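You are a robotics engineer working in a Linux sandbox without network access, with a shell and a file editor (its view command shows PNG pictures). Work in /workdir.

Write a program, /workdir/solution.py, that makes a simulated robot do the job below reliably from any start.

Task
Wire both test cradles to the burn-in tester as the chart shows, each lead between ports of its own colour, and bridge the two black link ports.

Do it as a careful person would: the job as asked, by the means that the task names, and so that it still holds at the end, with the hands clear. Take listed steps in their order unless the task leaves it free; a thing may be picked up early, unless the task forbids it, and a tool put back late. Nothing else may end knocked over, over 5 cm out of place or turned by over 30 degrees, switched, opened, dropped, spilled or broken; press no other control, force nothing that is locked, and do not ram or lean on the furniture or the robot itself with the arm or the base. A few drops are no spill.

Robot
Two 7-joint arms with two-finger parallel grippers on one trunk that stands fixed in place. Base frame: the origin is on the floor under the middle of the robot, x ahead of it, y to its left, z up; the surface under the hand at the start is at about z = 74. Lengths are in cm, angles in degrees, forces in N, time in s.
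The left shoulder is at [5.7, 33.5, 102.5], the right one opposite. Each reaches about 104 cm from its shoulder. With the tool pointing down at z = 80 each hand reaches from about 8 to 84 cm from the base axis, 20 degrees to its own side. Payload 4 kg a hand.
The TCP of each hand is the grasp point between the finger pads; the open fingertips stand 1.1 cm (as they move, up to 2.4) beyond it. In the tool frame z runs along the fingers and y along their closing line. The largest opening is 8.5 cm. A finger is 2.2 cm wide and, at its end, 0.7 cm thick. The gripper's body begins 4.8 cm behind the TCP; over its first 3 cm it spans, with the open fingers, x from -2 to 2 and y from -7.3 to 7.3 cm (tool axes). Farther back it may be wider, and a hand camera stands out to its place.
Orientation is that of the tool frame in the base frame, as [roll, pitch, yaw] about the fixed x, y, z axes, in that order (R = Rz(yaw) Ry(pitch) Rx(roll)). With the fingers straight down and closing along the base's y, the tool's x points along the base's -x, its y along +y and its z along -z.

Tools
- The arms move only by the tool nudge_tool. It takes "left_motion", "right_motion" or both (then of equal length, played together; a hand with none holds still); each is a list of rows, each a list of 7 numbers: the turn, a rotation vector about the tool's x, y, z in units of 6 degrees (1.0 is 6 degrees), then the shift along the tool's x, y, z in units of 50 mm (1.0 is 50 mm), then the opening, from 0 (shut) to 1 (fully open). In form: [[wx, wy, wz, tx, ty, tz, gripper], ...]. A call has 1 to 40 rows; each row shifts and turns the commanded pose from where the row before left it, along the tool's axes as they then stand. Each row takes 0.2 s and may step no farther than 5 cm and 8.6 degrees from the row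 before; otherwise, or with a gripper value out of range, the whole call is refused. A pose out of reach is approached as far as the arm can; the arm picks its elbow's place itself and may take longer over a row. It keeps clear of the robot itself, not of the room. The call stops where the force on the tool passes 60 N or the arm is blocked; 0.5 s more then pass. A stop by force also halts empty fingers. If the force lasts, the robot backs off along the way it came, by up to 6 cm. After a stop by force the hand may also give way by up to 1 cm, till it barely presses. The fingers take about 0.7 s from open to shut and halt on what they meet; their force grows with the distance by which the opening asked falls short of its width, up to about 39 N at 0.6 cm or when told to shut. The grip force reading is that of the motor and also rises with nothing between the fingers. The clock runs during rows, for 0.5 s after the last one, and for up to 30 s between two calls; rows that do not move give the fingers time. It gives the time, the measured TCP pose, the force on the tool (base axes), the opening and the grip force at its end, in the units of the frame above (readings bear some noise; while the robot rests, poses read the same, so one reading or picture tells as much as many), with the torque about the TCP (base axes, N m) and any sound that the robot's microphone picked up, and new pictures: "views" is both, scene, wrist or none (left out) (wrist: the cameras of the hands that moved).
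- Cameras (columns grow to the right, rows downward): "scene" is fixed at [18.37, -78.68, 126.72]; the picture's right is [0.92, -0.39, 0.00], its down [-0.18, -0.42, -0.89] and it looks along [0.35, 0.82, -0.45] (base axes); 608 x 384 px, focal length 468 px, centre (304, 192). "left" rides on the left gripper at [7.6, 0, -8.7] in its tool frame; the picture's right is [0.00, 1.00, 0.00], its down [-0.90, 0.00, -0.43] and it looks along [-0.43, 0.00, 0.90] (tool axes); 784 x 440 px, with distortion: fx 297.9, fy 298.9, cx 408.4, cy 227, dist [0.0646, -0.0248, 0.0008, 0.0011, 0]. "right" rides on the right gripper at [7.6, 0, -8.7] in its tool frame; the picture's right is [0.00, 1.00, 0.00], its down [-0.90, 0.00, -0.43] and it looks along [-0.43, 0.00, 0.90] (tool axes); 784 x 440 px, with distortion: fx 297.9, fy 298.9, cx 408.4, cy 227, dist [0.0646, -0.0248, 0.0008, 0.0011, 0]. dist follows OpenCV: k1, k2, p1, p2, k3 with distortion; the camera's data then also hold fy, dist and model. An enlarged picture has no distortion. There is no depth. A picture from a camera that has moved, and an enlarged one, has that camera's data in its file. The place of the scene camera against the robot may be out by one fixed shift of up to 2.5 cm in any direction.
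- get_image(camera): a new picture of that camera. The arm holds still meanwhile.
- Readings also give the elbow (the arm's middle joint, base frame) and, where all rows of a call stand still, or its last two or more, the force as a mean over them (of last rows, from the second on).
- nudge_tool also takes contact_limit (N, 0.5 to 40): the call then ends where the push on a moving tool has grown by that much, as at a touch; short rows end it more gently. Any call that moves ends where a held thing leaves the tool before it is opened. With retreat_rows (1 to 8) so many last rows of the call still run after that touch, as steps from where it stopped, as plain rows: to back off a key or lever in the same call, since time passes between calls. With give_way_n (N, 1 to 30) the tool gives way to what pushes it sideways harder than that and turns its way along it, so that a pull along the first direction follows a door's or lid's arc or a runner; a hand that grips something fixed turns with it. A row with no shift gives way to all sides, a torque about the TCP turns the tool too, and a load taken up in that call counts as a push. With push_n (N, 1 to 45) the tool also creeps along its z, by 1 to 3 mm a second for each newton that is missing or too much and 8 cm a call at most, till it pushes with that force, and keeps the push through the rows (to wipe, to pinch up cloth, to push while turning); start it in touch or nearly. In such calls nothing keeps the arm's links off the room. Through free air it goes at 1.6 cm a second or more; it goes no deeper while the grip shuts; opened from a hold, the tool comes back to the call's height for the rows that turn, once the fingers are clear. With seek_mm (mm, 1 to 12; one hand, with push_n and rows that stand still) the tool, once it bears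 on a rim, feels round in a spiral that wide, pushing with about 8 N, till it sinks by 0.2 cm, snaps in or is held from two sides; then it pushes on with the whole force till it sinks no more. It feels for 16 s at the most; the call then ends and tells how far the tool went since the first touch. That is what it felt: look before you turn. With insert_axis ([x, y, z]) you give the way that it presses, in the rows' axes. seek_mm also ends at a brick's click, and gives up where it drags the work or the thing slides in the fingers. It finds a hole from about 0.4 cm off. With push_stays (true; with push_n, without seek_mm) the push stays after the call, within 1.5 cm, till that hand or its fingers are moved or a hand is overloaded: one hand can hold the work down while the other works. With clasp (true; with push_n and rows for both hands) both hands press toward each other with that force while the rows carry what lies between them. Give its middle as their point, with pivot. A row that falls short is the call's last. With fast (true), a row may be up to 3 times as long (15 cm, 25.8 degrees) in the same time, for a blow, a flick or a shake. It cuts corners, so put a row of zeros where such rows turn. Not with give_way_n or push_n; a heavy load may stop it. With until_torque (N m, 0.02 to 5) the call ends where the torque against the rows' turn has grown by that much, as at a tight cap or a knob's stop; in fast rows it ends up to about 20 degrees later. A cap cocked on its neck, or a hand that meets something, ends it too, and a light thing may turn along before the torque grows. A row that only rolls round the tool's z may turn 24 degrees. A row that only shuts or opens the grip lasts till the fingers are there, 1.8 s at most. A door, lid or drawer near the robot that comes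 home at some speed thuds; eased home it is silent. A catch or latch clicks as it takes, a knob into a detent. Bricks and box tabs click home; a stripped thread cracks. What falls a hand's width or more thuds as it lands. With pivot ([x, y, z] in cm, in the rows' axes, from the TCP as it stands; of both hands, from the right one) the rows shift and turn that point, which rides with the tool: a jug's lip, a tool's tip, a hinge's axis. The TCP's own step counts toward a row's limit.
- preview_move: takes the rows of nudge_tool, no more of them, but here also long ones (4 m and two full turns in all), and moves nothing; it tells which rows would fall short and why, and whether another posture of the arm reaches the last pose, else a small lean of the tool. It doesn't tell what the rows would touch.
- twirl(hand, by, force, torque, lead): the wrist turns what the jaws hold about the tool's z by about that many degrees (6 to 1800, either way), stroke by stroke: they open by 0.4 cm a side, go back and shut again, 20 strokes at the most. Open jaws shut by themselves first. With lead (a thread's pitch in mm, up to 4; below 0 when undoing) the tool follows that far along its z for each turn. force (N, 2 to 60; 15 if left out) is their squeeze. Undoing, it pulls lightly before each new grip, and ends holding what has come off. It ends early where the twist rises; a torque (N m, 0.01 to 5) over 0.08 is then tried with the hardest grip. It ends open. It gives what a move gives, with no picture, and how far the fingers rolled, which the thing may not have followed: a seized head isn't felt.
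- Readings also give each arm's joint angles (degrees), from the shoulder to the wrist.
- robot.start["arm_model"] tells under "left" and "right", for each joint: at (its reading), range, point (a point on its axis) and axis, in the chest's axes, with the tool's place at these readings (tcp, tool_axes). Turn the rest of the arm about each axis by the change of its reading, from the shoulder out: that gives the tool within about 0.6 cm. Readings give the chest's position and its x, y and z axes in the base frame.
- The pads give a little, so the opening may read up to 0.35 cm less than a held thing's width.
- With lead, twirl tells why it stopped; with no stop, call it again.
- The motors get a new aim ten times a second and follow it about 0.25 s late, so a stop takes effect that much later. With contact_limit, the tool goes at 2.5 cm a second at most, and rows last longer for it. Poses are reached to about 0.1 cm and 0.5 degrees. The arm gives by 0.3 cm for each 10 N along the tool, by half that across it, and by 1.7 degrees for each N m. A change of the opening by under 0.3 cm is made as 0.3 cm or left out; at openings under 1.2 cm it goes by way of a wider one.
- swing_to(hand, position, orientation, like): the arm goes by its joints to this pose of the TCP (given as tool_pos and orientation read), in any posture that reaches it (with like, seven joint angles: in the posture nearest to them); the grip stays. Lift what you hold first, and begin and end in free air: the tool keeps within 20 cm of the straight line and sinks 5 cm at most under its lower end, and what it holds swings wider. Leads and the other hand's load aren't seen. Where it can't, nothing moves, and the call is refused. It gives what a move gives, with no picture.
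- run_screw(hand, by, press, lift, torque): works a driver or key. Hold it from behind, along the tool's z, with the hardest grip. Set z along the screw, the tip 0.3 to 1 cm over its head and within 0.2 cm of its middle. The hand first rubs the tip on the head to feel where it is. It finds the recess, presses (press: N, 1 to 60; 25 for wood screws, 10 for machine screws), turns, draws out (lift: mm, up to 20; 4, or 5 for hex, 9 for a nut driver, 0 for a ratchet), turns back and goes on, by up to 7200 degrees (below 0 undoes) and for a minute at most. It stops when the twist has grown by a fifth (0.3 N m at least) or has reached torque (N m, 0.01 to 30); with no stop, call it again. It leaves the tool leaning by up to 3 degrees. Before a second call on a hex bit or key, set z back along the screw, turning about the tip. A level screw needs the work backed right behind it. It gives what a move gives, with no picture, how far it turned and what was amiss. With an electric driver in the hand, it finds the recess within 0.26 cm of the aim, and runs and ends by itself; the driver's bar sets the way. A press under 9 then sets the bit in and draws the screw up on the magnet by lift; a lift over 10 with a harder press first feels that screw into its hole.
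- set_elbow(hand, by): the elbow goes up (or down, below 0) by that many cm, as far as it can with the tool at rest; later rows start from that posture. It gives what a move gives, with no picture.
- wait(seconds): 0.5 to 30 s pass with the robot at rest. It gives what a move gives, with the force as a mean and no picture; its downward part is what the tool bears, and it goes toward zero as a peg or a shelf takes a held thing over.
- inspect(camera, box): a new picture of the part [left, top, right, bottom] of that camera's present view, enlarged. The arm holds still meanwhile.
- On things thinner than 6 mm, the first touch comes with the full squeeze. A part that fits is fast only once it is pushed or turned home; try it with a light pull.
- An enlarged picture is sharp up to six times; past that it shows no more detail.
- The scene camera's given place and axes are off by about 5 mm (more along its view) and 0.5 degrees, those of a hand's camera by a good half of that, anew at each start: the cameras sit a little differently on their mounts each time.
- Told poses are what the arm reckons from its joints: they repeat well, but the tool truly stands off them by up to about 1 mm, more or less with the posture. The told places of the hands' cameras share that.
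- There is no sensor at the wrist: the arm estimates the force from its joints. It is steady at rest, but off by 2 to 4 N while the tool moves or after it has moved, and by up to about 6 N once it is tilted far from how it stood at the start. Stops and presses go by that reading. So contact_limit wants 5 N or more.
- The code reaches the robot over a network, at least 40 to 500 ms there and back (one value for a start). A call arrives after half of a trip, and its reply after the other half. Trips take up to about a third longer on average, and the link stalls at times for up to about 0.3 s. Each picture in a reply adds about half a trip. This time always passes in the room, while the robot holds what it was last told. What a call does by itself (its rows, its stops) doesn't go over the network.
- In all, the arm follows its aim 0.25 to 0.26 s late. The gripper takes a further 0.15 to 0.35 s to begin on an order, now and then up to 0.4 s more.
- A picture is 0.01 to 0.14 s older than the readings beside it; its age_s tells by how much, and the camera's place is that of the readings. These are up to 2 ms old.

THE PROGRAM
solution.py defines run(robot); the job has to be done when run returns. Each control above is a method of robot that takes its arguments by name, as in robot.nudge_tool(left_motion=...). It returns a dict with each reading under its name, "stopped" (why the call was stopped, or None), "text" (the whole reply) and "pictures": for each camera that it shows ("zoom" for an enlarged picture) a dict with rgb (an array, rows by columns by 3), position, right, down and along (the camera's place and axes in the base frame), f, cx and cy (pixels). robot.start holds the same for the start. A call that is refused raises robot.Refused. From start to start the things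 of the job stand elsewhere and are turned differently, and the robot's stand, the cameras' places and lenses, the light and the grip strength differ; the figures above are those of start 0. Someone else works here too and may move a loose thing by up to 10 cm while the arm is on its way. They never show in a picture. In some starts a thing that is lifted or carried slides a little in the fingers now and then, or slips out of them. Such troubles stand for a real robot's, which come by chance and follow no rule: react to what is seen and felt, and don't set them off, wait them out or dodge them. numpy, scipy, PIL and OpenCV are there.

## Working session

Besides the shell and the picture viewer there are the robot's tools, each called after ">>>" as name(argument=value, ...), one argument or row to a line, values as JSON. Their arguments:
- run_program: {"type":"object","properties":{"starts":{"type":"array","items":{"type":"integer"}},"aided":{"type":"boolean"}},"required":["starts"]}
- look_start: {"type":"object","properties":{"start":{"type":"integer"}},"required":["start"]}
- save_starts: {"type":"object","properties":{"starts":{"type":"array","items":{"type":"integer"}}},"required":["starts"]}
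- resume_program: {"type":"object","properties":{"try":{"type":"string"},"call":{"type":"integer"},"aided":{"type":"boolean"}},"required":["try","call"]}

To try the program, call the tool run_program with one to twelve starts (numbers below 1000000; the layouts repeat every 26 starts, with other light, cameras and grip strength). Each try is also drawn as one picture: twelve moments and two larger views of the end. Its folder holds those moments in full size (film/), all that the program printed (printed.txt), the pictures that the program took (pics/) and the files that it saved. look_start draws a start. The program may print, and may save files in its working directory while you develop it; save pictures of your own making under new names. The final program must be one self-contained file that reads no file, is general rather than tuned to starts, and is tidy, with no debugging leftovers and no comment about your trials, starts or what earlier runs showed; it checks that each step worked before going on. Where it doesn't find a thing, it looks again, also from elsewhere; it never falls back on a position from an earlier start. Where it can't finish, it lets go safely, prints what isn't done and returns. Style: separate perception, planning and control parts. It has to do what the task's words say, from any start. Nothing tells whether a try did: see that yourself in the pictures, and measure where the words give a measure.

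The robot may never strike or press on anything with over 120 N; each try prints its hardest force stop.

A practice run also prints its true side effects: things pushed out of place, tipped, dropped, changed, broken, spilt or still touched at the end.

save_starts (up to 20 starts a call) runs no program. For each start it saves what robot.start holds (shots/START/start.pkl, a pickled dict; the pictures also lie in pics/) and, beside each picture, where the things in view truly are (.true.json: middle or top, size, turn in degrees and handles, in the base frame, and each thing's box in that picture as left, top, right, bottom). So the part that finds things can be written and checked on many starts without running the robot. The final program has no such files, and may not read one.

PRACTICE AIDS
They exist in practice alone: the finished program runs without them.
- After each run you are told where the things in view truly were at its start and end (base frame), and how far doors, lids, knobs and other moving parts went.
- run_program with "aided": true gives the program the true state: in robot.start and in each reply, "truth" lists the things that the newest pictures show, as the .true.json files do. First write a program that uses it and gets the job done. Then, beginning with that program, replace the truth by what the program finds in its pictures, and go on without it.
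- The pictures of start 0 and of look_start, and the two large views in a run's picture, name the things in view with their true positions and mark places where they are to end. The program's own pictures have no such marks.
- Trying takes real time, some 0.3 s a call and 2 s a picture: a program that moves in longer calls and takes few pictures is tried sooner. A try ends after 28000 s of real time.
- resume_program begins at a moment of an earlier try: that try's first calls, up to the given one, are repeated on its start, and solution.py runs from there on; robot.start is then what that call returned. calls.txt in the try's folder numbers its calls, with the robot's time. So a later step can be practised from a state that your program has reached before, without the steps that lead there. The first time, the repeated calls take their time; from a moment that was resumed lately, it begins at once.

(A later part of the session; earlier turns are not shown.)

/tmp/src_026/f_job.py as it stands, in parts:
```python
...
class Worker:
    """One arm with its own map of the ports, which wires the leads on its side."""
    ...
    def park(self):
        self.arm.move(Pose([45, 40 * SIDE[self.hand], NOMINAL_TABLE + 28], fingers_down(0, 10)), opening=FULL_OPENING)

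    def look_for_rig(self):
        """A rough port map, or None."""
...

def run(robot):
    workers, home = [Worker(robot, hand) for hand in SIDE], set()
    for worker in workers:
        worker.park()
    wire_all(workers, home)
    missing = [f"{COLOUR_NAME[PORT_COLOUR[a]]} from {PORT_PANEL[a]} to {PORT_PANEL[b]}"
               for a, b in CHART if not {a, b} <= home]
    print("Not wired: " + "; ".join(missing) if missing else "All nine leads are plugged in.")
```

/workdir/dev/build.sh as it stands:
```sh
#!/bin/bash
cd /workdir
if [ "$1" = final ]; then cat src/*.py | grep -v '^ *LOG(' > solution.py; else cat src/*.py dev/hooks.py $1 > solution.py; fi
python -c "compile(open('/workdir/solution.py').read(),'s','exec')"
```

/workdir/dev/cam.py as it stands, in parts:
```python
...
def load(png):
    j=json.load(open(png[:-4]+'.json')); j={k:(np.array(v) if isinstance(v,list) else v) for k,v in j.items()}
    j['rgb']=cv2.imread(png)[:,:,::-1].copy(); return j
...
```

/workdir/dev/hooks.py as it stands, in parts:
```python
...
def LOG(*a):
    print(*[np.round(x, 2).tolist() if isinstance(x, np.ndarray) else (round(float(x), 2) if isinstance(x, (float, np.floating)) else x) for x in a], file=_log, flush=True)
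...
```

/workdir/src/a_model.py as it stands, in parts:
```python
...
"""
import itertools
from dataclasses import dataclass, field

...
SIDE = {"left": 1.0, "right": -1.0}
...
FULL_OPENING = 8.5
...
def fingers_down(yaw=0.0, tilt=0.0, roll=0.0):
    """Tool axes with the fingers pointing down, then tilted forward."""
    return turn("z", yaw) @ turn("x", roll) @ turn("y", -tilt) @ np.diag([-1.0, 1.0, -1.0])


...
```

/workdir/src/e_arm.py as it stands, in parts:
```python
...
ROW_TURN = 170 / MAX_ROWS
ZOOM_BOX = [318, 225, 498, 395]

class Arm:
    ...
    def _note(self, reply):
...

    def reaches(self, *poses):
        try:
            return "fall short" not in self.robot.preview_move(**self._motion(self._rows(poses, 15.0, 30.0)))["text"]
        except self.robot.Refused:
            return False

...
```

View /workdir/runs/027_start144/film.png

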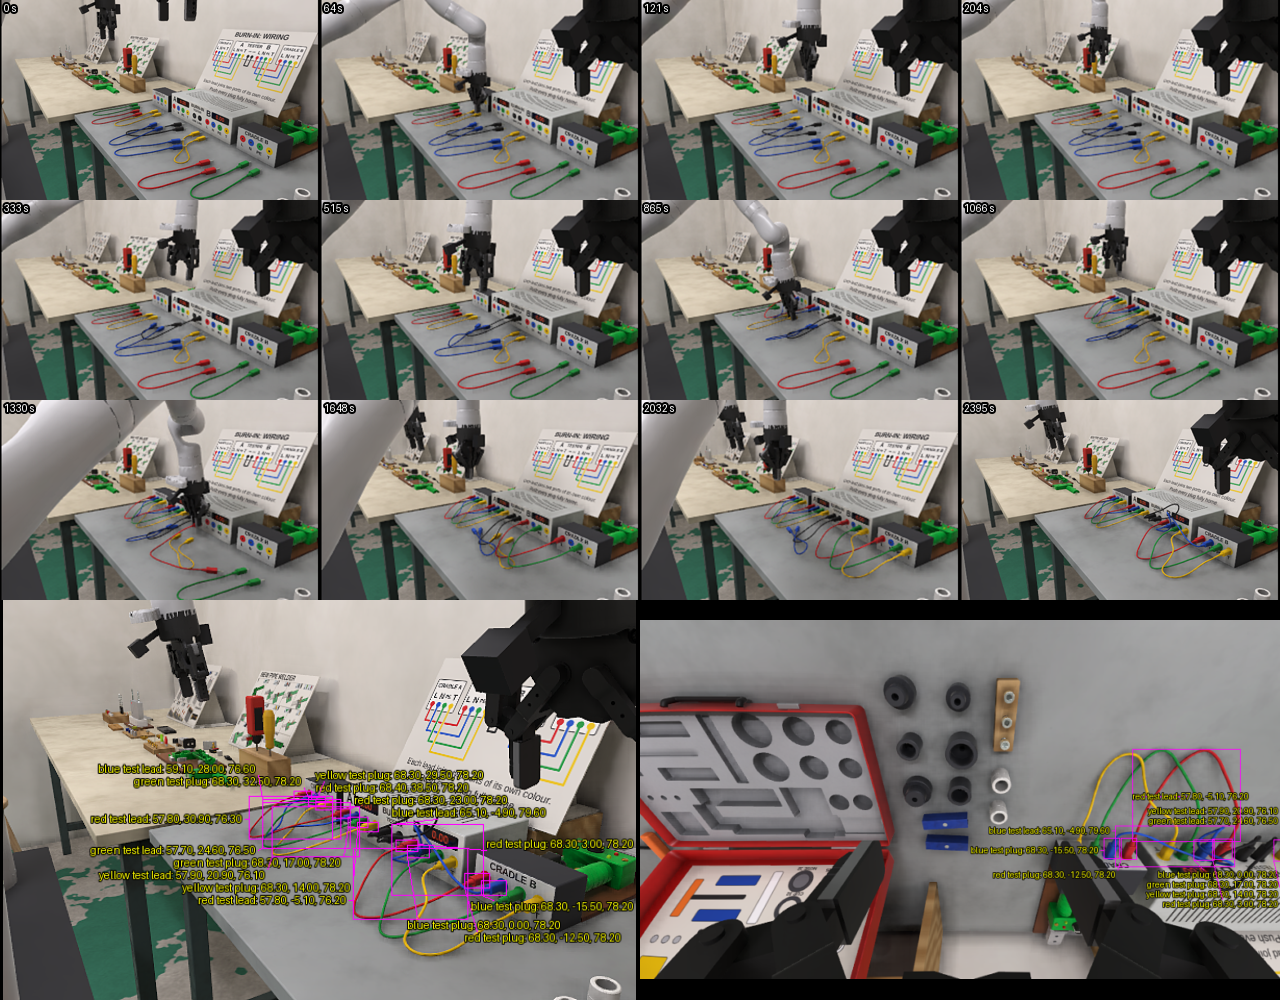

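>>> save_starts(
  starts=[153,154,155,156,157,158,159,160,161,162,163,164,165,166,167,168,169,170,171,172],
)

```text
shots/153: start.pkl, pics/000_scene.true.json, pics/000_right.true.json, pics/000_left.true.json
shots/154: start.pkl, pics/000_scene.true.json, pics/000_right.true.json, pics/000_left.true.json
shots/155: start.pkl, pics/000_scene.true.json, pics/000_right.true.json, pics/000_left.true.json
shots/156: start.pkl, pics/000_scene.true.json, pics/000_right.true.json, pics/000_left.true.json
shots/157: start.pkl, pics/000_scene.true.json, pics/000_right.true.json, pics/000_left.true.json
shots/158: start.pkl, pics/000_scene.true.json, pics/000_right.true.json, pics/000_left.true.json
shots/159: start.pkl, pics/000_scene.true.json, pics/000_right.true.json, pics/000_left.true.json
shots/160: start.pkl, pics/000_scene.true.json, pics/000_right.true.json, pics/000_left.true.json
shots/161: start.pkl, pics/000_scene.true.json, pics/000_right.true.json, pics/000_left.true.json
shots/162: start.pkl, pics/000_scene.true.json, pics/000_right.true.json, pics/000_left.true.json
shots/163: start.pkl, pics/000_scene.true.json, pics/000_right.true.json, pics/000_left.true.json
shots/164: start.pkl, pics/000_scene.true.json, pics/000_right.true.json, pics/000_left.true.json
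shots/165: start.pkl, pics/000_scene.true.json, pics/000_right.true.json, pics/000_left.true.json
shots/166: start.pkl, pics/000_scene.true.json, pics/000_right.true.json, pics/000_left.true.json
shots/167: start.pkl, pics/000_scene.true.json, pics/000_right.true.json, pics/000_left.true.json
shots/168: start.pkl, pics/000_scene.true.json, pics/000_right.true.json, pics/000_left.true.json
shots/169: start.pkl, pics/000_scene.true.json, pics/000_right.true.json, pics/000_left.true.json
shots/170: start.pkl, pics/000_scene.true.json, pics/000_right.true.json, pics/000_left.true.json
shots/171: start.pkl, pics/000_scene.true.json, pics/000_right.true.json, pics/000_left.true.json
shots/172: start.pkl, pics/000_scene.true.json, pics/000_right.true.json, pics/000_left.true.json
```

```bash
cd /workdir && python - <<'EOF'
import pickle,numpy as np
for s in list(range(26))+list(range(153,173)):
    st=pickle.load(open(f'shots/{s}/start.pkl','rb'))
    for h in ('left','right'):
        j=st[h+'_joint angles']
        if j[6]<100 or j[2]>0 or s in (0,153): print(s,h,j,st[h+'_tool_pos'],st[h+'_elbow'],st['chest position'])
P=np.array([[pickle.load(open(f'shots/{s}/start.pkl','rb'))[h+'_tool_pos'] for h in ('left','right')] for s in list(range(26))+list(range(153,173))])
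print(P.min(0),P.max(0))
EOF
```

```text
0 left [-27.9, 23.9, -74.4, 82.7, 22.9, 90.4, 135.0] [41.95, 18.92, 110.74] [20.08, 41.6, 141.2] [0.0, 0.02, 102.48]
0 right [-30.2, 22.1, -71.6, 89.0, 21.0, 84.2, 137.7] [41.39, -19.96, 107.75] [18.7, -41.49, 141.7] [0.0, 0.02, 102.48]
1 left [30.7, 23.6, 59.0, 87.5, -20.4, 80.4, -150.5] [48.65, 39.62, 104.46] [21.4, 24.91, 140.79] [0.01, 0.0, 102.5]
11 left [15.4, 18.2, 34.8, 87.3, -10.5, 77.8, -159.6] [48.19, 40.1, 104.61] [19.21, 30.01, 142.29] [0.02, -0.0, 102.5]
153 left [26.3, 31.9, 53.4, 78.8, -25.4, 81.7, -153.5] [54.77, 36.97, 102.19] [26.68, 23.71, 137.89] [0.01, 0.0, 102.47]
153 right [14.6, 20.5, -24.2, 70.3, 8.4, 90.9, 142.7] [44.77, -10.41, 111.63] [20.1, -29.9, 142.01] [0.01, 0.0, 102.47]
167 left [12.3, 16.4, 31.5, 82.9, -8.4, 83.2, -160.9] [47.65, 40.68, 107.96] [18.01, 31.02, 142.8] [0.02, -0.0, 102.48]
168 left [134.1, -38.3, 70.0, 90.1, 36.5, 102.2, 119.8] [39.28, 23.89, 111.92] [24.51, 50.72, 135.9] [-0.01, 0.0, 102.48]
[[ 39.24  13.08 101.73]
 [ 37.45 -27.89 101.69]] [[ 54.77  40.68 112.31]
 [ 53.62  -2.43 112.45]]
```

```bash
cd /workdir && python - <<'EOF'
def sub(f,a,b):
    s=open(f).read(); assert s.count(a)==1,(f,a); open(f,'w').write(s.replace(a,b))
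sub('src/e_arm.py','''ZOOM_BOX =''','''# Joint angles with the elbow out and the wrist free to turn far outward.
WORKING_POSTURE = np.array([-15.0, 20.0, -50.0, 85.0, 15.0, 85.0, 140.0])
ZOOM_BOX =''')
sub('src/e_arm.py','''    def reaches(self, *poses):
''','''    def take_working_posture(self):
        """If the joints stand otherwise, swing them round with the tool coming back to where it is."""
        if abs(self.reply[f"{self.hand}_joint angles"] - WORKING_POSTURE).max() > 90:
            with contextlib.suppress(self.robot.Refused):
                self._note(self.robot.swing_to(hand=self.hand, position=self.reply[f"{self.hand}_tool_pos"],
                                               orientation=self.reply[f"{self.hand}_orientation"],
                                               like=WORKING_POSTURE.tolist()))
                LOG('NOTE swing', self.reply['text'])

    def reaches(self, *poses):
''')
sub('src/a_model.py','import itertools\n','import contextlib\nimport itertools\n')
sub('src/f_job.py','''fingers_down(0, 10)), opening=FULL_OPENING)
''','''fingers_down(0, 10)), opening=FULL_OPENING)
        self.arm.take_working_posture()
''')
open('dev/x5.py','w').write('''
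def run(robot):
    for hand in SIDE:
        w=Worker(robot,hand); w.park()
        print(hand,w.arm.reply[hand+'_joint angles'],w.arm.reply[hand+'_tool_pos'],w.arm.reply[hand+'_orientation'],w.arm.reply[hand+'_elbow'],w.arm.reply['stopped'],w.arm.outward)
''')
EOF
dev/build.sh dev/x5.py; head -5 runs/011_start115/calls.txt
```

```text
1 3.2 s nudge_tool
2 7.7 s nudge_tool
3 8.1 s get_image
4 10.9 s nudge_tool
5 11.2 s get_image
```

>>> run_program(
  starts=[115,144,168],
)

```text
start 115: the program ran to its end; ended at 20 s after 3 calls; force stops 0; side effects: none; picture: runs/029_start115/film.png
truly, at the start (base frame, cm): red test lead middle [41.5, 37.2, 74.3]; red test plug middle [53.1, 39.6, 74.6], turned -88.0 degrees; red test plug middle [52.4, 35.5, 74.6], turned -88.0 degrees; blue test lead middle [45.8, 20.7, 74.3]; blue test plug middle [57.5, 22.8, 74.6], turned -89.0 degrees; blue test plug middle [56.7, 18.8, 74.6], turned -89.0 degrees; green test lead middle [43.7, 44.9, 74.3]; green test plug middle [55.3, 47.5, 74.6], turned -87.0 degrees; green test plug middle [54.7, 43.4, 74.6], turned -87.0 degrees; yellow test lead middle [41.4, 30.6, 74.3]; yellow test plug middle [53.3, 30.2, 74.6], turned -101.0 degrees; yellow test plug middle [51.7, 26.5, 74.6], turned -101.0 degrees; red test lead middle [38.1, -9.8, 74.3]; red test plug middle [50.0, -8.5, 74.6], turned -93.0 degrees; red test plug middle [48.9, -12.4, 74.6], turned -93.0 degrees; blue test lead middle [42.1, 3.0, 74.3]
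truly, at the end (base frame, cm): red test lead middle [41.5, 37.2, 74.3]; red test plug middle [53.1, 39.6, 74.6], turned -88.0 degrees; red test plug middle [52.4, 35.5, 74.6], turned -88.0 degrees; blue test lead middle [45.8, 20.7, 74.3]; blue test plug middle [57.5, 22.8, 74.6], turned -89.0 degrees; blue test plug middle [56.7, 18.8, 74.6], turned -89.0 degrees; green test lead middle [43.7, 44.9, 74.3]; green test plug middle [55.3, 47.5, 74.6], turned -87.0 degrees; green test plug middle [54.7, 43.4, 74.6], turned -87.0 degrees; yellow test lead middle [41.4, 30.6, 74.3]; yellow test plug middle [53.3, 30.2, 74.6], turned -101.0 degrees; yellow test plug middle [51.7, 26.5, 74.6], turned -101.0 degrees; red test lead middle [38.1, -9.8, 74.3]; red test plug middle [50.0, -8.5, 74.6], turned -93.0 degrees; red test plug middle [48.9, -12.4, 74.6], turned -93.0 degrees; blue test lead middle [42.1, 3.0, 74.3]
left [-66.2, 49.5, -106.3, 103.7, 54.2, 85.7, 135.2] [45.0, 40.03, 101.93] [-179.9, 10.3, -180.0] [17.5, 62.5, 130.2] None -0.017880239086650818
right [-62.3, 15.5, -62.5, 103.3, 15.6, 60.1, 175.2] [45.01, -40.01, 102.1] [-179.9, 10.0, -180.0] [10.19, -42.91, 143.19] None 0.01736483486712359

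start 144: the program ran to its end; ended at 20 s after 3 calls; force stops 0; side effects: none; picture: runs/029_start144/film.png
truly, at the start (base frame, cm): red test lead middle [46.4, 32.7, 74.3]; red test plug middle [58.1, 34.5, 74.6], turned -91.0 degrees; red test plug middle [57.2, 30.5, 74.6], turned -91.0 degrees; blue test lead middle [45.7, 13.9, 74.4]; blue test plug middle [57.0, 17.9, 74.7], turned -79.0 degrees; blue test plug middle [56.8, 13.7, 74.7], turned -81.0 degrees; green test lead middle [49.6, 41.2, 74.3]; green test plug middle [61.4, 42.6, 74.6], turned -93.0 degrees; green test plug middle [60.4, 38.6, 74.6], turned -93.0 degrees; yellow test lead middle [53.0, 27.1, 74.3]; yellow test plug middle [64.7, 30.1, 74.6], turned -91.0 degrees; yellow test plug middle [63.8, 26.1, 74.6], turned -91.0 degrees; red test lead middle [43.5, -12.5, 74.3]; red test plug middle [55.4, -12.5, 74.6], turned -99.0 degrees; red test plug middle [54.0, -16.3, 74.6], turned -99.0 degrees; blue test lead middle [44.5, 3.9, 74.3]
truly, at the end (base frame, cm): red test lead middle [46.4, 32.7, 74.3]; red test plug middle [58.1, 34.5, 74.6], turned -91.0 degrees; red test plug middle [57.2, 30.5, 74.6], turned -91.0 degrees; blue test lead middle [45.7, 13.9, 74.4]; blue test plug middle [57.0, 17.9, 74.7], turned -79.0 degrees; blue test plug middle [56.8, 13.7, 74.7], turned -81.0 degrees; green test lead middle [49.6, 41.2, 74.3]; green test plug middle [61.4, 42.6, 74.6], turned -93.0 degrees; green test plug middle [60.4, 38.6, 74.6], turned -93.0 degrees; yellow test lead middle [53.0, 27.1, 74.3]; yellow test plug middle [64.7, 30.1, 74.6], turned -91.0 degrees; yellow test plug middle [63.8, 26.1, 74.6], turned -91.0 degrees; red test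 lead middle [43.5, -12.5, 74.3]; red test plug middle [55.4, -12.5, 74.6], turned -99.0 degrees; red test plug middle [54.0, -16.3, 74.6], turned -99.0 degrees; blue test lead middle [44.5, 3.9, 74.3]
left [-65.9, 49.4, -105.8, 103.3, 53.7, 85.9, 135.2] [44.93, 39.98, 101.93] [-179.8, 9.8, -179.7] [17.6, 62.31, 130.42] None 0.26595796590842724
right [-62.2, 15.6, -62.2, 103.4, 15.3, 59.9, 175.3] [44.99, -39.97, 101.95] [179.7, 9.9, 179.8] [10.3, -43.0, 143.21] None 0.14842081249099692

start 168: the program ran to its end; ended at 13 s after 3 calls; force stops 0; side effects: none; picture: runs/029_start168/film.png
truly, at the start (base frame, cm): red test lead middle [38.5, 28.0, 74.3]; red test plug middle [50.3, 29.9, 74.6], turned -91.0 degrees; red test plug middle [49.4, 25.7, 74.6], turned -92.0 degrees; blue test lead middle [47.1, 13.6, 74.3]; blue test plug middle [59.0, 12.8, 74.6], turned -103.0 degrees; blue test plug middle [57.3, 9.1, 74.6], turned -103.0 degrees; green test lead middle [47.9, 26.7, 74.4]; green test plug middle [59.5, 29.0, 74.6], turned -87.0 degrees; green test plug middle [58.9, 25.0, 74.6], turned -88.0 degrees; yellow test lead middle [39.0, 16.9, 74.4]; yellow test plug middle [50.2, 21.0, 74.6], turned -79.0 degrees; yellow test plug middle [50.1, 17.0, 74.6], turned -79.0 degrees; red test lead middle [39.5, -19.2, 74.3]; red test plug middle [51.2, -17.2, 74.6], turned -90.0 degrees; red test plug middle [50.4, -21.2, 74.6], turned -90.0 degrees; blue test lead middle [44.3, -2.5, 74.3]
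truly, at the end (base frame, cm): red test lead middle [38.5, 28.0, 74.3]; red test plug middle [50.3, 29.9, 74.6], turned -91.0 degrees; red test plug middle [49.4, 25.7, 74.6], turned -92.0 degrees; blue test lead middle [47.1, 13.6, 74.3]; blue test plug middle [59.0, 12.8, 74.6], turned -103.0 degrees; blue test plug middle [57.3, 9.1, 74.6], turned -103.0 degrees; green test lead middle [47.9, 26.7, 74.4]; green test plug middle [59.5, 29.0, 74.6], turned -87.0 degrees; green test plug middle [58.9, 25.0, 74.6], turned -88.0 degrees; yellow test lead middle [39.0, 16.9, 74.4]; yellow test plug middle [50.2, 21.0, 74.6], turned -79.0 degrees; yellow test plug middle [50.1, 17.0, 74.6], turned -79.0 degrees; red test lead middle [39.5, -19.2, 74.3]; red test plug middle [51.2, -17.2, 74.6], turned -90.0 degrees; red test plug middle [50.4, -21.2, 74.6], turned -90.0 degrees; blue test lead middle [44.3, -2.5, 74.3]
left [-65.9, 49.8, -106.2, 103.1, 54.0, 86.3, 135.8] [45.05, 40.04, 102.0] [-179.7, 9.8, 179.6] [17.69, 62.5, 130.09] None -0.45106330287444507
right [-62.7, 15.6, -62.6, 103.5, 15.5, 59.7, 175.6] [44.99, -40.04, 101.98] [179.9, 10.1, -179.9] [10.21, -43.0, 143.19] None -0.11753668986818866
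```

```bash
cd /workdir && dev/build.sh
```

```text
(no output)
```

>>> run_program(
  starts=[153,154,155,156,157,158,159,160,161,167,168,170],
)

```text
start 153: the program ran to its end; ended at 1596 s after 853 calls; force stops 0; side effects: none; picture: runs/030_start153/film.png
truly, at the start (base frame, cm): red test lead middle [38.9, 25.8, 74.2]; red test plug middle [50.4, 28.8, 74.6], turned -85.0 degrees; red test plug middle [50.0, 24.8, 74.6], turned -85.0 degrees; blue test lead middle [48.0, 19.0, 74.3]; blue test plug middle [59.8, 18.2, 74.6], turned -103.0 degrees; blue test plug middle [58.1, 14.5, 74.6], turned -103.0 degrees; green test lead middle [44.3, 39.4, 74.3]; green test plug middle [56.0, 41.3, 74.6], turned -89.0 degrees; green test plug middle [55.2, 37.3, 74.6], turned -95.0 degrees; yellow test lead middle [52.4, 33.7, 74.3]; yellow test plug middle [64.3, 33.0, 74.6], turned -103.0 degrees; yellow test plug middle [62.6, 29.3, 74.6], turned -103.0 degrees; red test lead middle [49.5, -13.3, 74.3]; red test plug middle [61.3, -12.5, 74.6], turned -93.0 degrees; red test plug middle [60.3, -16.0, 74.6], turned -97.0 degrees; blue test lead middle [48.0, 0.8, 74.3]
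truly, at the end (base frame, cm): red test lead middle [57.9, 31.4, 76.3]; red test plug middle [68.3, 38.5, 78.2], turned -90.0 degrees; red test plug middle [68.3, 23.0, 78.2], turned -90.0 degrees; blue test lead middle [58.1, 26.2, 76.6]; blue test plug middle [68.3, 35.5, 78.2], turned -90.0 degrees; blue test plug middle [68.3, 20.0, 78.2], turned -90.0 degrees; green test lead middle [57.7, 24.7, 76.5]; green test plug middle [68.3, 32.5, 78.2], turned -90.0 degrees; green test plug middle [68.3, 17.0, 78.2], turned -90.0 degrees; yellow test lead middle [57.9, 22.6, 76.1]; yellow test plug middle [68.3, 29.5, 78.2], turned -90.0 degrees; yellow test plug middle [68.3, 14.0, 78.2], turned -90.0 degrees; red test lead middle [59.1, -8.1, 76.8]; red test plug middle [68.3, 3.0, 78.2], turned -89.0 degrees; red test plug middle [68.3, -12.5, 78.2], turned -90.0 degrees; blue test lead middle [57.7, -7.8, 76.5]
All nine leads are plugged in.

start 154: the program ran to its end; ended at 1716 s after 864 calls; force stops 0; side effects: none; picture: runs/030_start154/film.png
truly, at the start (base frame, cm): red test lead middle [41.3, 34.3, 74.3]; red test plug middle [53.2, 33.4, 74.6], turned -104.0 degrees; red test plug middle [51.4, 29.7, 74.6], turned -104.0 degrees; blue test lead middle [47.7, 17.5, 74.5]; blue test plug middle [59.8, 17.7, 74.7], turned -101.0 degrees; blue test plug middle [57.5, 11.9, 74.7], turned -107.0 degrees; green test lead middle [53.4, 38.7, 74.3]; green test plug middle [64.6, 42.7, 74.6], turned -80.0 degrees; green test plug middle [64.5, 38.6, 74.6], turned -80.0 degrees; yellow test lead middle [50.5, 19.3, 74.3]; yellow test plug middle [59.3, 27.4, 74.6], turned -58.0 degrees; yellow test plug middle [60.8, 23.6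, 74.6], turned -57.0 degrees; red test lead middle [45.1, -13.0, 74.4]; red test plug middle [56.3, -13.8, 74.6], turned -104.0 degrees; red test plug middle [56.1, -16.6, 74.6], turned -102.0 degrees; blue test lead middle [46.7, -0.4, 74.3]
truly, at the end (base frame, cm): red test lead middle [57.8, 30.5, 76.4]; red test plug middle [68.4, 38.5, 78.2], turned -90.0 degrees; red test plug middle [68.3, 23.0, 78.2], turned -90.0 degrees; blue test lead middle [57.9, 27.0, 77.4]; blue test plug middle [68.3, 35.5, 78.2], turned 90.0 degrees; blue test plug middle [68.3, 20.0, 78.2], turned -90.0 degrees; green test lead middle [57.7, 24.6, 76.4]; green test plug middle [68.3, 32.5, 78.2], turned -90.0 degrees; green test plug middle [68.3, 17.0, 78.2], turned -90.0 degrees; yellow test lead middle [57.8, 21.8, 76.3]; yellow test plug middle [68.3, 29.5, 78.2], turned -90.0 degrees; yellow test plug middle [68.3, 14.0, 78.2], turned -90.0 degrees; red test lead middle [58.1, -6.5, 76.5]; red test plug middle [68.3, 3.0, 78.2], turned -89.0 degrees; red test plug middle [68.3, -12.5, 78.2], turned -90.0 degrees; blue test lead middle [57.9, -8.2, 76.2]
All nine leads are plugged in.

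start 155: the program ran to its end; ended at 1531 s after 792 calls; force stops 0; side effects: none; picture: runs/030_start155/film.png
truly, at the start (base frame, cm): red test lead middle [51.4, 26.9, 74.3]; red test plug middle [63.1, 29.1, 74.6], turned -89.0 degrees; red test plug middle [62.3, 25.1, 74.6], turned -89.0 degrees; blue test lead middle [48.9, 13.6, 74.3]; blue test plug middle [60.8, 13.9, 74.6], turned -99.0 degrees; blue test plug middle [59.4, 10.0, 74.6], turned -99.0 degrees; green test lead middle [49.2, 37.2, 74.3]; green test plug middle [61.1, 38.1, 74.6], turned -96.0 degrees; green test plug middle [59.9, 34.2, 74.6], turned -96.0 degrees; yellow test lead middle [48.3, 19.7, 74.3]; yellow test plug middle [60.0, 22.1, 74.6], turned -87.0 degrees; yellow test plug middle [59.3, 18.0, 74.6], turned -87.0 degrees; red test lead middle [53.2, -15.6, 74.3]; red test plug middle [64.5, -17.9, 74.6], turned -107.0 degrees; red test plug middle [62.6, -21.5, 74.6], turned -107.0 degrees; blue test lead middle [48.1, -5.6, 74.3]
truly, at the end (base frame, cm): red test lead middle [57.8, 25.5, 76.3]; red test plug middle [68.3, 33.5, 78.2], turned -90.0 degrees; red test plug middle [68.3, 18.0, 78.2], turned -90.0 degrees; blue test lead middle [57.9, 21.8, 76.8]; blue test plug middle [68.3, 30.5, 78.2], turned -90.0 degrees; blue test plug middle [68.3, 15.0, 78.2], turned -90.0 degrees; green test lead middle [57.7, 20.0, 76.4]; green test plug middle [68.3, 27.5, 78.2], turned -90.0 degrees; green test plug middle [68.3, 12.0, 78.2], turned -90.0 degrees; yellow test lead middle [57.8, 16.6, 76.2]; yellow test plug middle [68.3, 24.5, 78.2], turned -90.0 degrees; yellow test plug middle [68.3, 9.0, 78.2], turned -90.0 degrees;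 red test lead middle [57.9, -10.5, 76.2]; red test plug middle [68.3, -2.0, 78.2], turned -90.0 degrees; red test plug middle [68.3, -17.5, 78.2], turned -90.0 degrees; blue test lead middle [57.8, -12.2, 76.4]
Looking again for the red plug: the plug slipped out.
All nine leads are plugged in.

start 156: the program ran to its end; ended at 1981 s after 988 calls; force stops 0; side effects: none; picture: runs/030_start156/film.png
truly, at the start (base frame, cm): red test lead middle [44.5, 19.9, 74.4]; red test plug middle [55.9, 23.7, 74.6], turned -80.0 degrees; red test plug middle [55.4, 19.5, 74.6], turned -82.0 degrees; blue test lead middle [42.6, 7.6, 74.3]; blue test plug middle [54.4, 8.4, 74.6], turned -96.0 degrees; blue test plug middle [53.3, 4.5, 74.6], turned -96.0 degrees; green test lead middle [44.5, 34.0, 74.3]; green test plug middle [56.2, 32.5, 74.6], turned -107.0 degrees; green test plug middle [54.3, 28.9, 74.6], turned -107.0 degrees; yellow test lead middle [43.1, 14.3, 74.4]; yellow test plug middle [54.8, 16.1, 74.6], turned -89.0 degrees; yellow test plug middle [54.1, 12.1, 74.6], turned -90.0 degrees; red test lead middle [42.9, -21.0, 74.4]; red test plug middle [55.1, -23.4, 74.6], turned -108.0 degrees; red test plug middle [52.0, -26.4, 74.6], turned -106.0 degrees; blue test lead middle [47.0, -11.4, 74.4]
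truly, at the end (base frame, cm): red test lead middle [52.8, 20.5, 76.2]; red test plug middle [63.3, 28.5, 78.2], turned -90.0 degrees; red test plug middle [63.3, 13.0, 78.2], turned -90.0 degrees; blue test lead middle [52.9, 17.0, 76.6]; blue test plug middle [63.3, 25.5, 78.2], turned -91.0 degrees; blue test plug middle [63.3, 10.0, 78.2], turned -90.0 degrees; green test lead middle [52.7, 15.1, 76.4]; green test plug middle [63.3, 22.5, 78.2], turned -90.0 degrees; green test plug middle [63.3, 7.0, 78.2], turned -90.0 degrees; yellow test lead middle [52.8, 11.6, 76.3]; yellow test plug middle [63.3, 19.5, 78.2], turned -89.0 degrees; yellow test plug middle [63.3, 4.0, 78.2], turned -90.0 degrees; red test lead middle [56.1, -19.0, 76.8]; red test plug middle [63.3, -7.1, 78.2], turned -89.0 degrees; red test plug middle [63.3, -22.5, 78.2], turned -90.0 degrees; blue test lead middle [52.9, -17.3, 76.6]
Looking again for the yellow plug: the plug slipped out.
Looking again for the blue plug: the fingers did not shut on the plug alone.
All nine leads are plugged in.

start 157: the program ran to its end; ended at 1890 s after 831 calls; force stops 0; side effects: none; picture: runs/030_start157/film.png
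truly, at the start (base frame, cm): red test lead middle [36.6, 32.7, 74.3]; red test plug middle [48.4, 34.1, 74.6], turned -93.0 degrees; red test plug middle [47.4, 30.2, 74.6], turned -93.0 degrees; blue test lead middle [39.5, 17.0, 74.3]; blue test plug middle [51.4, 18.2, 74.6], turned -94.0 degrees; blue test plug middle [50.3, 14.2, 74.6], turned -94.0 degrees; green test lead middle [34.8, 42.4, 74.3]; green test plug middle [46.7, 42.7, 74.6], turned -98.0 degrees; green test plug middle [45.3, 38.8, 74.6], turned -98.0 degrees; yellow test lead middle [43.6, 25.3, 74.3]; yellow test plug middle [55.2, 27.8, 74.6], turned -87.0 degrees; yellow test plug middle [54.6, 23.7, 74.6], turned -87.0 degrees; red test lead middle [38.0, -15.1, 74.3]; red test plug middle [49.8, -13.3, 74.6], turned -91.0 degrees; red test plug middle [48.9, -17.3, 74.6], turned -91.0 degrees; blue test lead middle [35.6, 2.4, 74.3]
truly, at the end (base frame, cm): red test lead middle [47.8, 30.6, 76.3]; red test plug middle [58.3, 38.5, 78.2], turned -90.0 degrees; red test plug middle [58.3, 23.0, 78.2], turned -90.0 degrees; blue test lead middle [47.9, 27.2, 76.6]; blue test plug middle [58.3, 35.5, 78.2], turned -90.0 degrees; blue test plug middle [58.3, 20.0, 78.2], turned -90.0 degrees; green test lead middle [47.7, 25.2, 76.4]; green test plug middle [58.3, 32.5, 78.2], turned -90.0 degrees; green test plug middle [58.3, 17.0, 78.2], turned -90.0 degrees; yellow test lead middle [47.8, 21.6, 76.2]; yellow test plug middle [58.4, 29.5, 78.2], turned -90.0 degrees; yellow test plug middle [58.3, 14.0, 78.2], turned -90.0 degrees; red test lead middle [48.4, -6.4, 76.6]; red test plug middle [58.3, 3.0, 78.2], turned -90.0 degrees; red test plug middle [58.3, -12.5, 78.2],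 turned -90.0 degrees; blue test lead middle [47.7, -7.5, 76.5]
Looking again for the red plug: the plug is not where it was.
All nine leads are plugged in.

start 158: the program ran to its end; ended at 1853 s after 898 calls; force stops 0; side effects: none; picture: runs/030_start158/film.png
truly, at the start (base frame, cm): red test lead middle [47.1, 22.0, 74.3]; red test plug middle [58.8, 24.1, 74.6], turned -89.0 degrees; red test plug middle [58.1, 20.1, 74.6], turned -89.0 degrees; blue test lead middle [44.6, 7.5, 74.3]; blue test plug middle [56.4, 9.0, 74.6], turned -93.0 degrees; blue test plug middle [55.4, 5.0, 74.6], turned -93.0 degrees; green test lead middle [48.2, 31.8, 74.3]; green test plug middle [60.0, 32.3, 74.6], turned -97.0 degrees; green test plug middle [58.7, 28.4, 74.6], turned -97.0 degrees; yellow test lead middle [36.8, 12.5, 74.3]; yellow test plug middle [48.3, 15.2, 74.6], turned -86.0 degrees; yellow test plug middle [47.8, 11.2, 74.6], turned -86.0 degrees; red test lead middle [37.8, -20.5, 74.3]; red test plug middle [49.4, -23.0, 74.6], turned -112.0 degrees; red test plug middle [47.2, -26.4, 74.6], turned -112.0 degrees; blue test lead middle [44.0, -7.7, 74.3]
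truly, at the end (base frame, cm): red test lead middle [52.7, 20.5, 76.5]; red test plug middle [63.3, 28.5, 78.2], turned -90.0 degrees; red test plug middle [63.3, 13.0, 78.2], turned -90.0 degrees; blue test lead middle [52.8, 17.0, 76.2]; blue test plug middle [63.3, 25.5, 78.2], turned -90.0 degrees; blue test plug middle [63.2, 10.0, 78.2], turned -90.0 degrees; green test lead middle [52.7, 14.4, 76.4]; green test plug middle [63.3, 22.5, 78.2], turned -90.0 degrees; green test plug middle [63.3, 7.0, 78.2], turned -90.0 degrees; yellow test lead middle [52.8, 11.5, 76.2]; yellow test plug middle [63.3, 19.5, 78.2], turned -89.0 degrees; yellow test plug middle [63.3, 4.0, 78.2], turned -90.0 degrees; red test lead middle [52.8, -14.9, 76.3]; red test plug middle [63.3, -7.0, 78.2], turned -90.0 degrees; red test plug middle [63.3, -22.5, 78.2], turned -90.0 degrees; blue test lead middle [53.5, -20.0, 76.3]
All nine leads are plugged in.

start 159: the program ran to its end; ended at 1699 s after 851 calls; force stops 0; side effects: none; picture: runs/030_start159/film.png
truly, at the start (base frame, cm): red test lead middle [38.0, 30.8, 74.3]; red test plug middle [49.1, 27.6, 74.6], turned -115.0 degrees; red test plug middle [47.7, 25.0, 74.6], turned -114.0 degrees; blue test lead middle [45.0, 10.0, 74.3]; blue test plug middle [56.5, 13.3, 74.6], turned -83.0 degrees; blue test plug middle [56.1, 9.2, 74.6], turned -83.0 degrees; green test lead middle [45.4, 35.8, 74.3]; green test plug middle [57.1, 38.1, 74.6], turned -86.0 degrees; green test plug middle [56.3, 34.1, 74.6], turned -88.0 degrees; yellow test lead middle [47.6, 20.5, 74.3]; yellow test plug middle [58.3, 25.5, 74.6], turned -74.0 degrees; yellow test plug middle [58.7, 21.5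, 74.6], turned -74.0 degrees; red test lead middle [42.8, -17.6, 74.3]; red test plug middle [54.7, -18.0, 74.6], turned -102.0 degrees; red test plug middle [53.1, -21.8, 74.6], turned -102.0 degrees; blue test lead middle [39.2, -2.1, 74.3]
truly, at the end (base frame, cm): red test lead middle [52.8, 25.5, 76.3]; red test plug middle [63.3, 33.5, 78.2], turned -90.0 degrees; red test plug middle [63.3, 18.0, 78.2], turned -90.0 degrees; blue test lead middle [52.8, 22.5, 76.4]; blue test plug middle [63.3, 30.5, 78.2], turned -90.0 degrees; blue test plug middle [63.3, 15.0, 78.2], turned -90.0 degrees; green test lead middle [52.7, 19.6, 76.5]; green test plug middle [63.3, 27.5, 78.2], turned -90.0 degrees; green test plug middle [63.3, 12.0, 78.2], turned -90.0 degrees; yellow test lead middle [52.8, 16.6, 76.2]; yellow test plug middle [63.3, 24.5, 78.2], turned -90.0 degrees; yellow test plug middle [63.3, 9.0, 78.2], turned -90.0 degrees; red test lead middle [53.0, -10.8, 76.5]; red test plug middle [63.3, -2.0, 78.2], turned -89.0 degrees; red test plug middle [63.3, -17.5, 78.2], turned -90.0 degrees; blue test lead middle [52.8, -12.6, 76.3]
Looking again for the green plug: the fingers came down on something.
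All nine leads are plugged in.

start 160: the program ran to its end; ended at 2039 s after 1022 calls; force stops 0; side effects: none; picture: runs/030_start160/film.png
truly, at the start (base frame, cm): red test lead middle [44.6, 26.4, 74.3]; red test plug middle [56.3, 28.7, 74.6], turned -88.0 degrees; red test plug middle [55.6, 24.6, 74.6], turned -88.0 degrees; blue test lead middle [39.4, 13.4, 74.3]; blue test plug middle [51.3, 13.2, 74.6], turned -100.0 degrees; blue test plug middle [49.8, 9.5, 74.6], turned -99.0 degrees; green test lead middle [46.6, 37.8, 74.3]; green test plug middle [58.3, 36.1, 74.6], turned -108.0 degrees; green test plug middle [56.4, 32.5, 74.6], turned -108.0 degrees; yellow test lead middle [48.3, 16.3, 74.3]; yellow test plug middle [58.8, 18.2, 74.6], turned -70.0 degrees; yellow test plug middle [59.5, 14.2, 74.6], turned -70.0 degrees; red test lead middle [40.2, -19.1, 74.3]; red test plug middle [52.0, -18.1, 74.6], turned -95.0 degrees; red test plug middle [50.9, -22.0, 74.6], turned -95.0 degrees; blue test lead middle [43.3, -5.7, 74.3]
truly, at the end (base frame, cm): red test lead middle [53.2, 24.0, 77.1]; red test plug middle [63.3, 33.5, 78.2], turned -90.0 degrees; red test plug middle [63.3, 18.0, 78.2], turned -90.0 degrees; blue test lead middle [53.0, 21.5, 76.6]; blue test plug middle [63.3, 30.5, 78.2], turned -90.0 degrees; blue test plug middle [63.3, 15.0, 78.2], turned -90.0 degrees; green test lead middle [52.7, 20.1, 76.6]; green test plug middle [63.3, 27.5, 78.2], turned -90.0 degrees; green test plug middle [63.3, 12.0, 78.2], turned -90.0 degrees; yellow test lead middle [53.1, 18.1, 76.6]; yellow test plug middle [63.3, 24.5, 78.2], turned -90.0 degrees; yellow test plug middle [63.3, 9.0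, 78.2], turned -90.0 degrees; red test lead middle [40.2, -19.1, 74.3]; red test plug middle [52.0, -18.0, 74.6], turned -94.0 degrees; red test plug middle [50.9, -22.0, 74.6], turned -95.0 degrees; blue test lead middle [55.1, -13.6, 77.2]
Not wired: red from tester to cradle B

start 161: the program ran to its end; ended at 1612 s after 885 calls; force stops 0; side effects: none; picture: runs/030_start161/film.png
truly, at the start (base frame, cm): red test lead middle [44.4, 29.2, 74.4]; red test plug middle [56.3, 28.6, 74.7], turned -102.0 degrees; red test plug middle [54.7, 24.9, 74.6], turned -102.0 degrees; blue test lead middle [45.7, 12.6, 74.3]; blue test plug middle [57.6, 13.1, 74.6], turned -97.0 degrees; blue test plug middle [56.3, 9.2, 74.6], turned -97.0 degrees; green test lead middle [45.2, 33.6, 74.4]; green test plug middle [56.4, 37.8, 74.6], turned -79.0 degrees; green test plug middle [56.3, 33.7, 74.6], turned -79.0 degrees; yellow test lead middle [43.1, 20.9, 74.3]; yellow test plug middle [55.0, 20.9, 74.6], turned -99.0 degrees; yellow test plug middle [53.5, 17.1, 74.6], turned -99.0 degrees; red test lead middle [40.9, -22.6, 74.3]; red test plug middle [51.9, -18.2, 74.6], turned -78.0 degrees; red test plug middle [52.0, -22.2, 74.6], turned -78.0 degrees; blue test lead middle [44.3, -2.5, 74.4]
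truly, at the end (base frame, cm): red test lead middle [55.2, 22.9, 76.9]; red test plug middle [63.3, 33.4, 78.2], turned -89.0 degrees; red test plug middle [63.3, 18.0, 78.2], turned -90.0 degrees; blue test lead middle [53.6, 20.6, 76.3]; blue test plug middle [63.3, 30.5, 78.2], turned -90.0 degrees; blue test plug middle [63.3, 15.0, 78.2], turned -90.0 degrees; green test lead middle [53.8, 21.4, 77.3]; green test plug middle [63.3, 27.5, 78.2], turned -90.0 degrees; green test plug middle [63.3, 12.0, 78.2], turned -91.0 degrees; yellow test lead middle [52.8, 16.7, 76.2]; yellow test plug middle [63.3, 24.5, 78.2], turned -89.0 degrees; yellow test plug middle [63.3, 9.0, 78.2], turned -90.0 degrees; red test lead middle [52.7, -10.2, 76.7]; red test plug middle [63.3, -2.0, 78.2], turned -90.0 degrees; red test plug middle [63.3, -17.5, 78.2], turned -90.0 degrees; blue test lead middle [53.0, -11.2, 76.5]
All nine leads are plugged in.

start 167: the program ran to its end; ended at 1631 s after 816 calls; force stops 0; side effects: none; picture: runs/030_start167/film.png
truly, at the start (base frame, cm): red test lead middle [41.5, 37.2, 74.3]; red test plug middle [53.1, 39.6, 74.6], turned -88.0 degrees; red test plug middle [52.4, 35.5, 74.6], turned -88.0 degrees; blue test lead middle [45.8, 20.7, 74.3]; blue test plug middle [57.5, 22.8, 74.6], turned -89.0 degrees; blue test plug middle [56.7, 18.8, 74.6], turned -89.0 degrees; green test lead middle [43.7, 44.9, 74.3]; green test plug middle [55.3, 47.5, 74.6], turned -87.0 degrees; green test plug middle [54.7, 43.4, 74.6], turned -87.0 degrees; yellow test lead middle [41.4, 30.6, 74.3]; yellow test plug middle [53.3, 30.2, 74.6], turned -101.0 degrees; yellow test plug middle [51.7, 26.5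, 74.6], turned -101.0 degrees; red test lead middle [38.1, -9.8, 74.3]; red test plug middle [50.0, -8.5, 74.6], turned -93.0 degrees; red test plug middle [48.9, -12.4, 74.6], turned -93.0 degrees; blue test lead middle [42.1, 3.0, 74.3]
truly, at the end (base frame, cm): red test lead middle [52.8, 35.5, 76.3]; red test plug middle [63.4, 43.5, 78.2], turned -90.0 degrees; red test plug middle [63.3, 28.0, 78.2], turned -90.0 degrees; blue test lead middle [52.8, 31.8, 76.6]; blue test plug middle [63.3, 40.5, 78.2], turned -90.0 degrees; blue test plug middle [63.3, 25.0, 78.2], turned -90.0 degrees; green test lead middle [52.7, 30.1, 76.5]; green test plug middle [63.3, 37.5, 78.2], turned -90.0 degrees; green test plug middle [63.3, 22.0, 78.2], turned -90.0 degrees; yellow test lead middle [52.8, 26.6, 76.2]; yellow test plug middle [63.4, 34.5, 78.2], turned -90.0 degrees; yellow test plug middle [63.3, 19.0, 78.2], turned -90.0 degrees; red test lead middle [52.8, -1.1, 76.3]; red test plug middle [63.3, 7.9, 78.2], turned -88.0 degrees; red test plug middle [63.3, -7.5, 78.2], turned -90.0 degrees; blue test lead middle [52.8, -2.2, 76.5]
All nine leads are plugged in.

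start 168: the program ran to its end; ended at 2126 s after 1139 calls; force stops 0; side effects: none; picture: runs/030_start168/film.png
truly, at the start (base frame, cm): red test lead middle [38.5, 28.0, 74.3]; red test plug middle [50.3, 29.9, 74.6], turned -91.0 degrees; red test plug middle [49.4, 25.7, 74.6], turned -92.0 degrees; blue test lead middle [47.1, 13.6, 74.3]; blue test plug middle [59.0, 12.8, 74.6], turned -103.0 degrees; blue test plug middle [57.3, 9.1, 74.6], turned -103.0 degrees; green test lead middle [47.9, 26.7, 74.4]; green test plug middle [59.5, 29.0, 74.6], turned -87.0 degrees; green test plug middle [58.9, 25.0, 74.6], turned -88.0 degrees; yellow test lead middle [39.0, 16.9, 74.4]; yellow test plug middle [50.2, 21.0, 74.6], turned -79.0 degrees; yellow test plug middle [50.1, 17.0, 74.6], turned -79.0 degrees; red test lead middle [39.5, -19.2, 74.3]; red test plug middle [51.2, -17.2, 74.6], turned -90.0 degrees; red test plug middle [50.4, -21.2, 74.6], turned -90.0 degrees; blue test lead middle [44.3, -2.5, 74.3]
truly, at the end (base frame, cm): red test lead middle [52.8, 25.5, 76.3]; red test plug middle [63.3, 33.5, 78.2], turned -90.0 degrees; red test plug middle [63.3, 18.0, 78.2], turned -90.0 degrees; blue test lead middle [52.9, 21.6, 76.6]; blue test plug middle [63.3, 30.5, 78.2], turned -90.0 degrees; blue test plug middle [63.3, 15.0, 78.2], turned -90.0 degrees; green test lead middle [52.8, 20.1, 76.3]; green test plug middle [63.3, 27.5, 78.2], turned -90.0 degrees; green test plug middle [63.3, 12.0, 78.2], turned -91.0 degrees; yellow test lead middle [52.7, 16.7, 76.5]; yellow test plug middle [63.3, 24.5, 78.2], turned -90.0 degrees; yellow test plug middle [63.3, 9.0, 78.2], turned -90.0 degrees;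 red test lead middle [53.0, -11.0, 76.3]; red test plug middle [63.3, -2.0, 78.2], turned -90.0 degrees; red test plug middle [63.3, -17.5, 78.2], turned -90.0 degrees; blue test lead middle [52.8, -12.3, 76.2]
Looking again for the yellow plug: the plug was held back on the way.
Looking again for the yellow plug: the plug is not where it was.
All nine leads are plugged in.

start 170: the program ran to its end; ended at 2735 s after 1443 calls; force stops 0; side effects: none; picture: runs/030_start170/film.png
truly, at the start (base frame, cm): red test lead middle [46.3, 32.7, 74.3]; red test plug middle [58.1, 34.5, 74.6], turned -91.0 degrees; red test plug middle [57.2, 30.5, 74.6], turned -91.0 degrees; blue test lead middle [45.7, 13.9, 74.4]; blue test plug middle [56.9, 17.9, 74.7], turned -79.0 degrees; blue test plug middle [56.8, 13.7, 74.7], turned -81.0 degrees; green test lead middle [49.6, 41.2, 74.3]; green test plug middle [61.4, 42.6, 74.6], turned -93.0 degrees; green test plug middle [60.4, 38.6, 74.6], turned -93.0 degrees; yellow test lead middle [53.0, 27.1, 74.3]; yellow test plug middle [64.7, 30.1, 74.6], turned -91.0 degrees; yellow test plug middle [63.8, 26.1, 74.6], turned -91.0 degrees; red test lead middle [43.5, -12.5, 74.3]; red test plug middle [55.4, -12.4, 74.6], turned -99.0 degrees; red test plug middle [54.0, -16.3, 74.6], turned -99.0 degrees; blue test lead middle [44.5, 3.9, 74.3]
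truly, at the end (base frame, cm): red test lead middle [58.3, 29.4, 76.7]; red test plug middle [68.3, 38.5, 78.2], turned -90.0 degrees; red test plug middle [68.3, 23.0, 78.2], turned -90.0 degrees; blue test lead middle [56.3, 11.7, 76.5]; blue test plug middle [68.3, 20.0, 78.2], turned -90.0 degrees; blue test plug middle [57.1, 10.9, 74.9], turned -16.0 degrees; green test lead middle [57.7, 25.2, 76.8]; green test plug middle [68.3, 32.5, 78.2], turned -90.0 degrees; green test plug middle [68.3, 17.0, 78.2], turned -90.0 degrees; yellow test lead middle [57.9, 21.0, 76.3]; yellow test plug middle [68.3, 29.5, 78.2], turned -90.0 degrees; yellow test plug middle [68.3, 14.0, 78.2], turned -90.0 degrees; red test lead middle [58.7, -7.3, 76.2]; red test plug middle [68.3, 3.0, 78.2], turned -89.0 degrees; red test plug middle [68.3, -12.5, 78.2], turned -90.0 degrees; blue test lead middle [54.7, 1.0, 75.2]
Looking again for the blue plug: the plug is not where it was.
Looking again for the blue plug: the plug was held back on the way.
Not wired: blue from cradle A to tester; blue from tester to cradle B
```

```bash
cd /workdir/dev; python sum.py 030_start160 -v | tail -14 | cut -c1-170; grep "^SCENE" ../runs/030_start160/log.txt | sed -n '21,26p;36,42p' | sed -E 's/cpu.*wall [0-9]+//; s/(blu|gre|yel|bla)\([^)]*\) ?//g' | cut -c1-160; python sum.py 030_start170 -v | grep -v " \(red\|gre\|yel\)(" | cut -c1-150 | head -44
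```

```text
  144 blu(62,15|-12)>(53,17) g1.2 TOW
  150 blu(55,20|15)>1 g2.2 e[2.9,0.7]
  159 gre(53,32|-24)>6 g1.7 e[-3.8,1.6]
  168 gre(55,34|63)>2 g1.4 e[-0.6,1.0]
  191 gre(58,-30|39)>(53,-28) g0.0
  197 gre(57,-28|46)>(53,-27) g0.0 NOTE taut False 2.54 [0.8, -0.4, -2.6]
  203 gre(60,-34|28)>(52,-34) g0.1 NOTE taut False 1.27 [-0.6, 0.9, -2.3]
  209 blu(54,-2|9)>11 g0.0
  218 blu(59,-9|-9)>15 g0.0
  227 yel(53,-11|-2)>13 g0.6
  236 red(52,-18|-4)>(52,-12) g1.3 e[-1.8,-0.8] NOTE snag [52.62, -13.03, 85.81] [2.3, -4.3, -6.4]
  242 yel(59,-15|-12)>17 g0.2
  251 gre(55,-27|49)>12 g0.8 e[-1.1,0.2]
  260 gre(57,-30|-26)>16 g0.0 NOSTEP 0 NOSTEP 0 NOSTEP 0 NOSTEP 0 NOSTEP 0 NOSTEP 0 NOSTEP 0 NOSTEP 0 NOSTEP 0 NOSTEP 0 NOSTEP 0 NOSTEP 0
SCENE 150  
SCENE 159  
SCENE 168  
SCENE 177  
SCENE 191  red(50.6,-22.0,0.7|-4 q0.98) red(51.7,-18.1,0.8|-4 q0.96) 
SCENE 197  red(51.7,-18.1,0.8|-4 q0.97) red(50.6,-22.0,0.7|-4 q0.95) 
SCENE 275  red(50.6,-22.1,0.8|-5 q0.89 single)
SCENE 281  red(50.6,-22.1,0.7|-4 q0.97 single) 
SCENE 287  red(50.6,-22.0,0.7|-4 q0.97 single) 
SCENE 293  
SCENE 299  red(50.6,-22.0,0.7|-4 q0.96 single)
SCENE 305  red(50.6,-22.1,0.7|-4 q0.93 single)
SCENE 311  red(50.6,-22.1,0.8|-4 q0.98 single)
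== 030_start170 L14 50 steps 32 slides t 2734.5 wall 84542 88088 Not wired: blue from cradle A to tester; blue from tester to cradle B
  15 bla(63,10|-15)>(59,9) g0.1
  69 bla(64,13|-15)>(62,16) g0.1
  75 bla(62,15|-10)>(62,14) g0.1
  81 bla(60,9|-20)>9 g0.0
  90 bla(63,16|-2)>8 g0.0
  99 blu(59,13|42)>(58,15) g0.9 e[1.0,0.5]
  105 blu(62,12|15)>(60,20) g0.1
  111 blu(62,14|19)>(61,15) g0.1
  135 blu(61,15|26)>5 g0.0 NOTE rock 20 -0.24 True
  144 blu(64,23|64)>(59,19) g1.4 TOW
  150 blu(62,21|73)>(54,19) g1.1 e[-1.1,0.3]
  156 blu(63,22|62)>(59,22) g1.6 e[-2.8,-0.8]
  162 blu(62,22|71)>(58,21) g0.5
  168 blu(65,21|52)>(64,15) g1.4 TOW
  174 blu(67,16|39)>(61,15) g1.3 TOW
  180 blu(66,18|47)>(60,16) g1.4 TOW
  186 blu(66,17|45)>(60,16) g1.4 TOW
  192 blu(63,20|55)>1 g5.0 e[-0.1,-3.0] rq0.34(-0.07,-0.38) FAILED the plug is not where it was
  199 blu(65,21|45)>(63,15) g1.3 TOW
  279 blu(55,0|-27)>11 g0.2
  288 blu(57,-8|124)>(51,-9) g0.1
  384 blu(67,17|35)>(61,16) g1.7 TOW NOSTEP 0 NOSTEP 0 NOSTEP 0 NOSTEP 0 NOSTEP 0 NOSTEP 0 NOSTEP 0 NOSTEP 0
  438 blu(65,17|48)>(57,15) g1.4 TOW NOTE snag [52.44, 9.42, 86.9] [5.3, 2.8, -7.9] NOSTEP 0 NOSTEP 0 NOSTEP 0 NOSTEP 0
  468 blu(61,15|45)>15 g2.8 e[-2.9,-2.9] FAILED the plug was held back on the way NOSTEP 0 NOSTEP 0 NOSTEP 0 NOSTEP 0
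```

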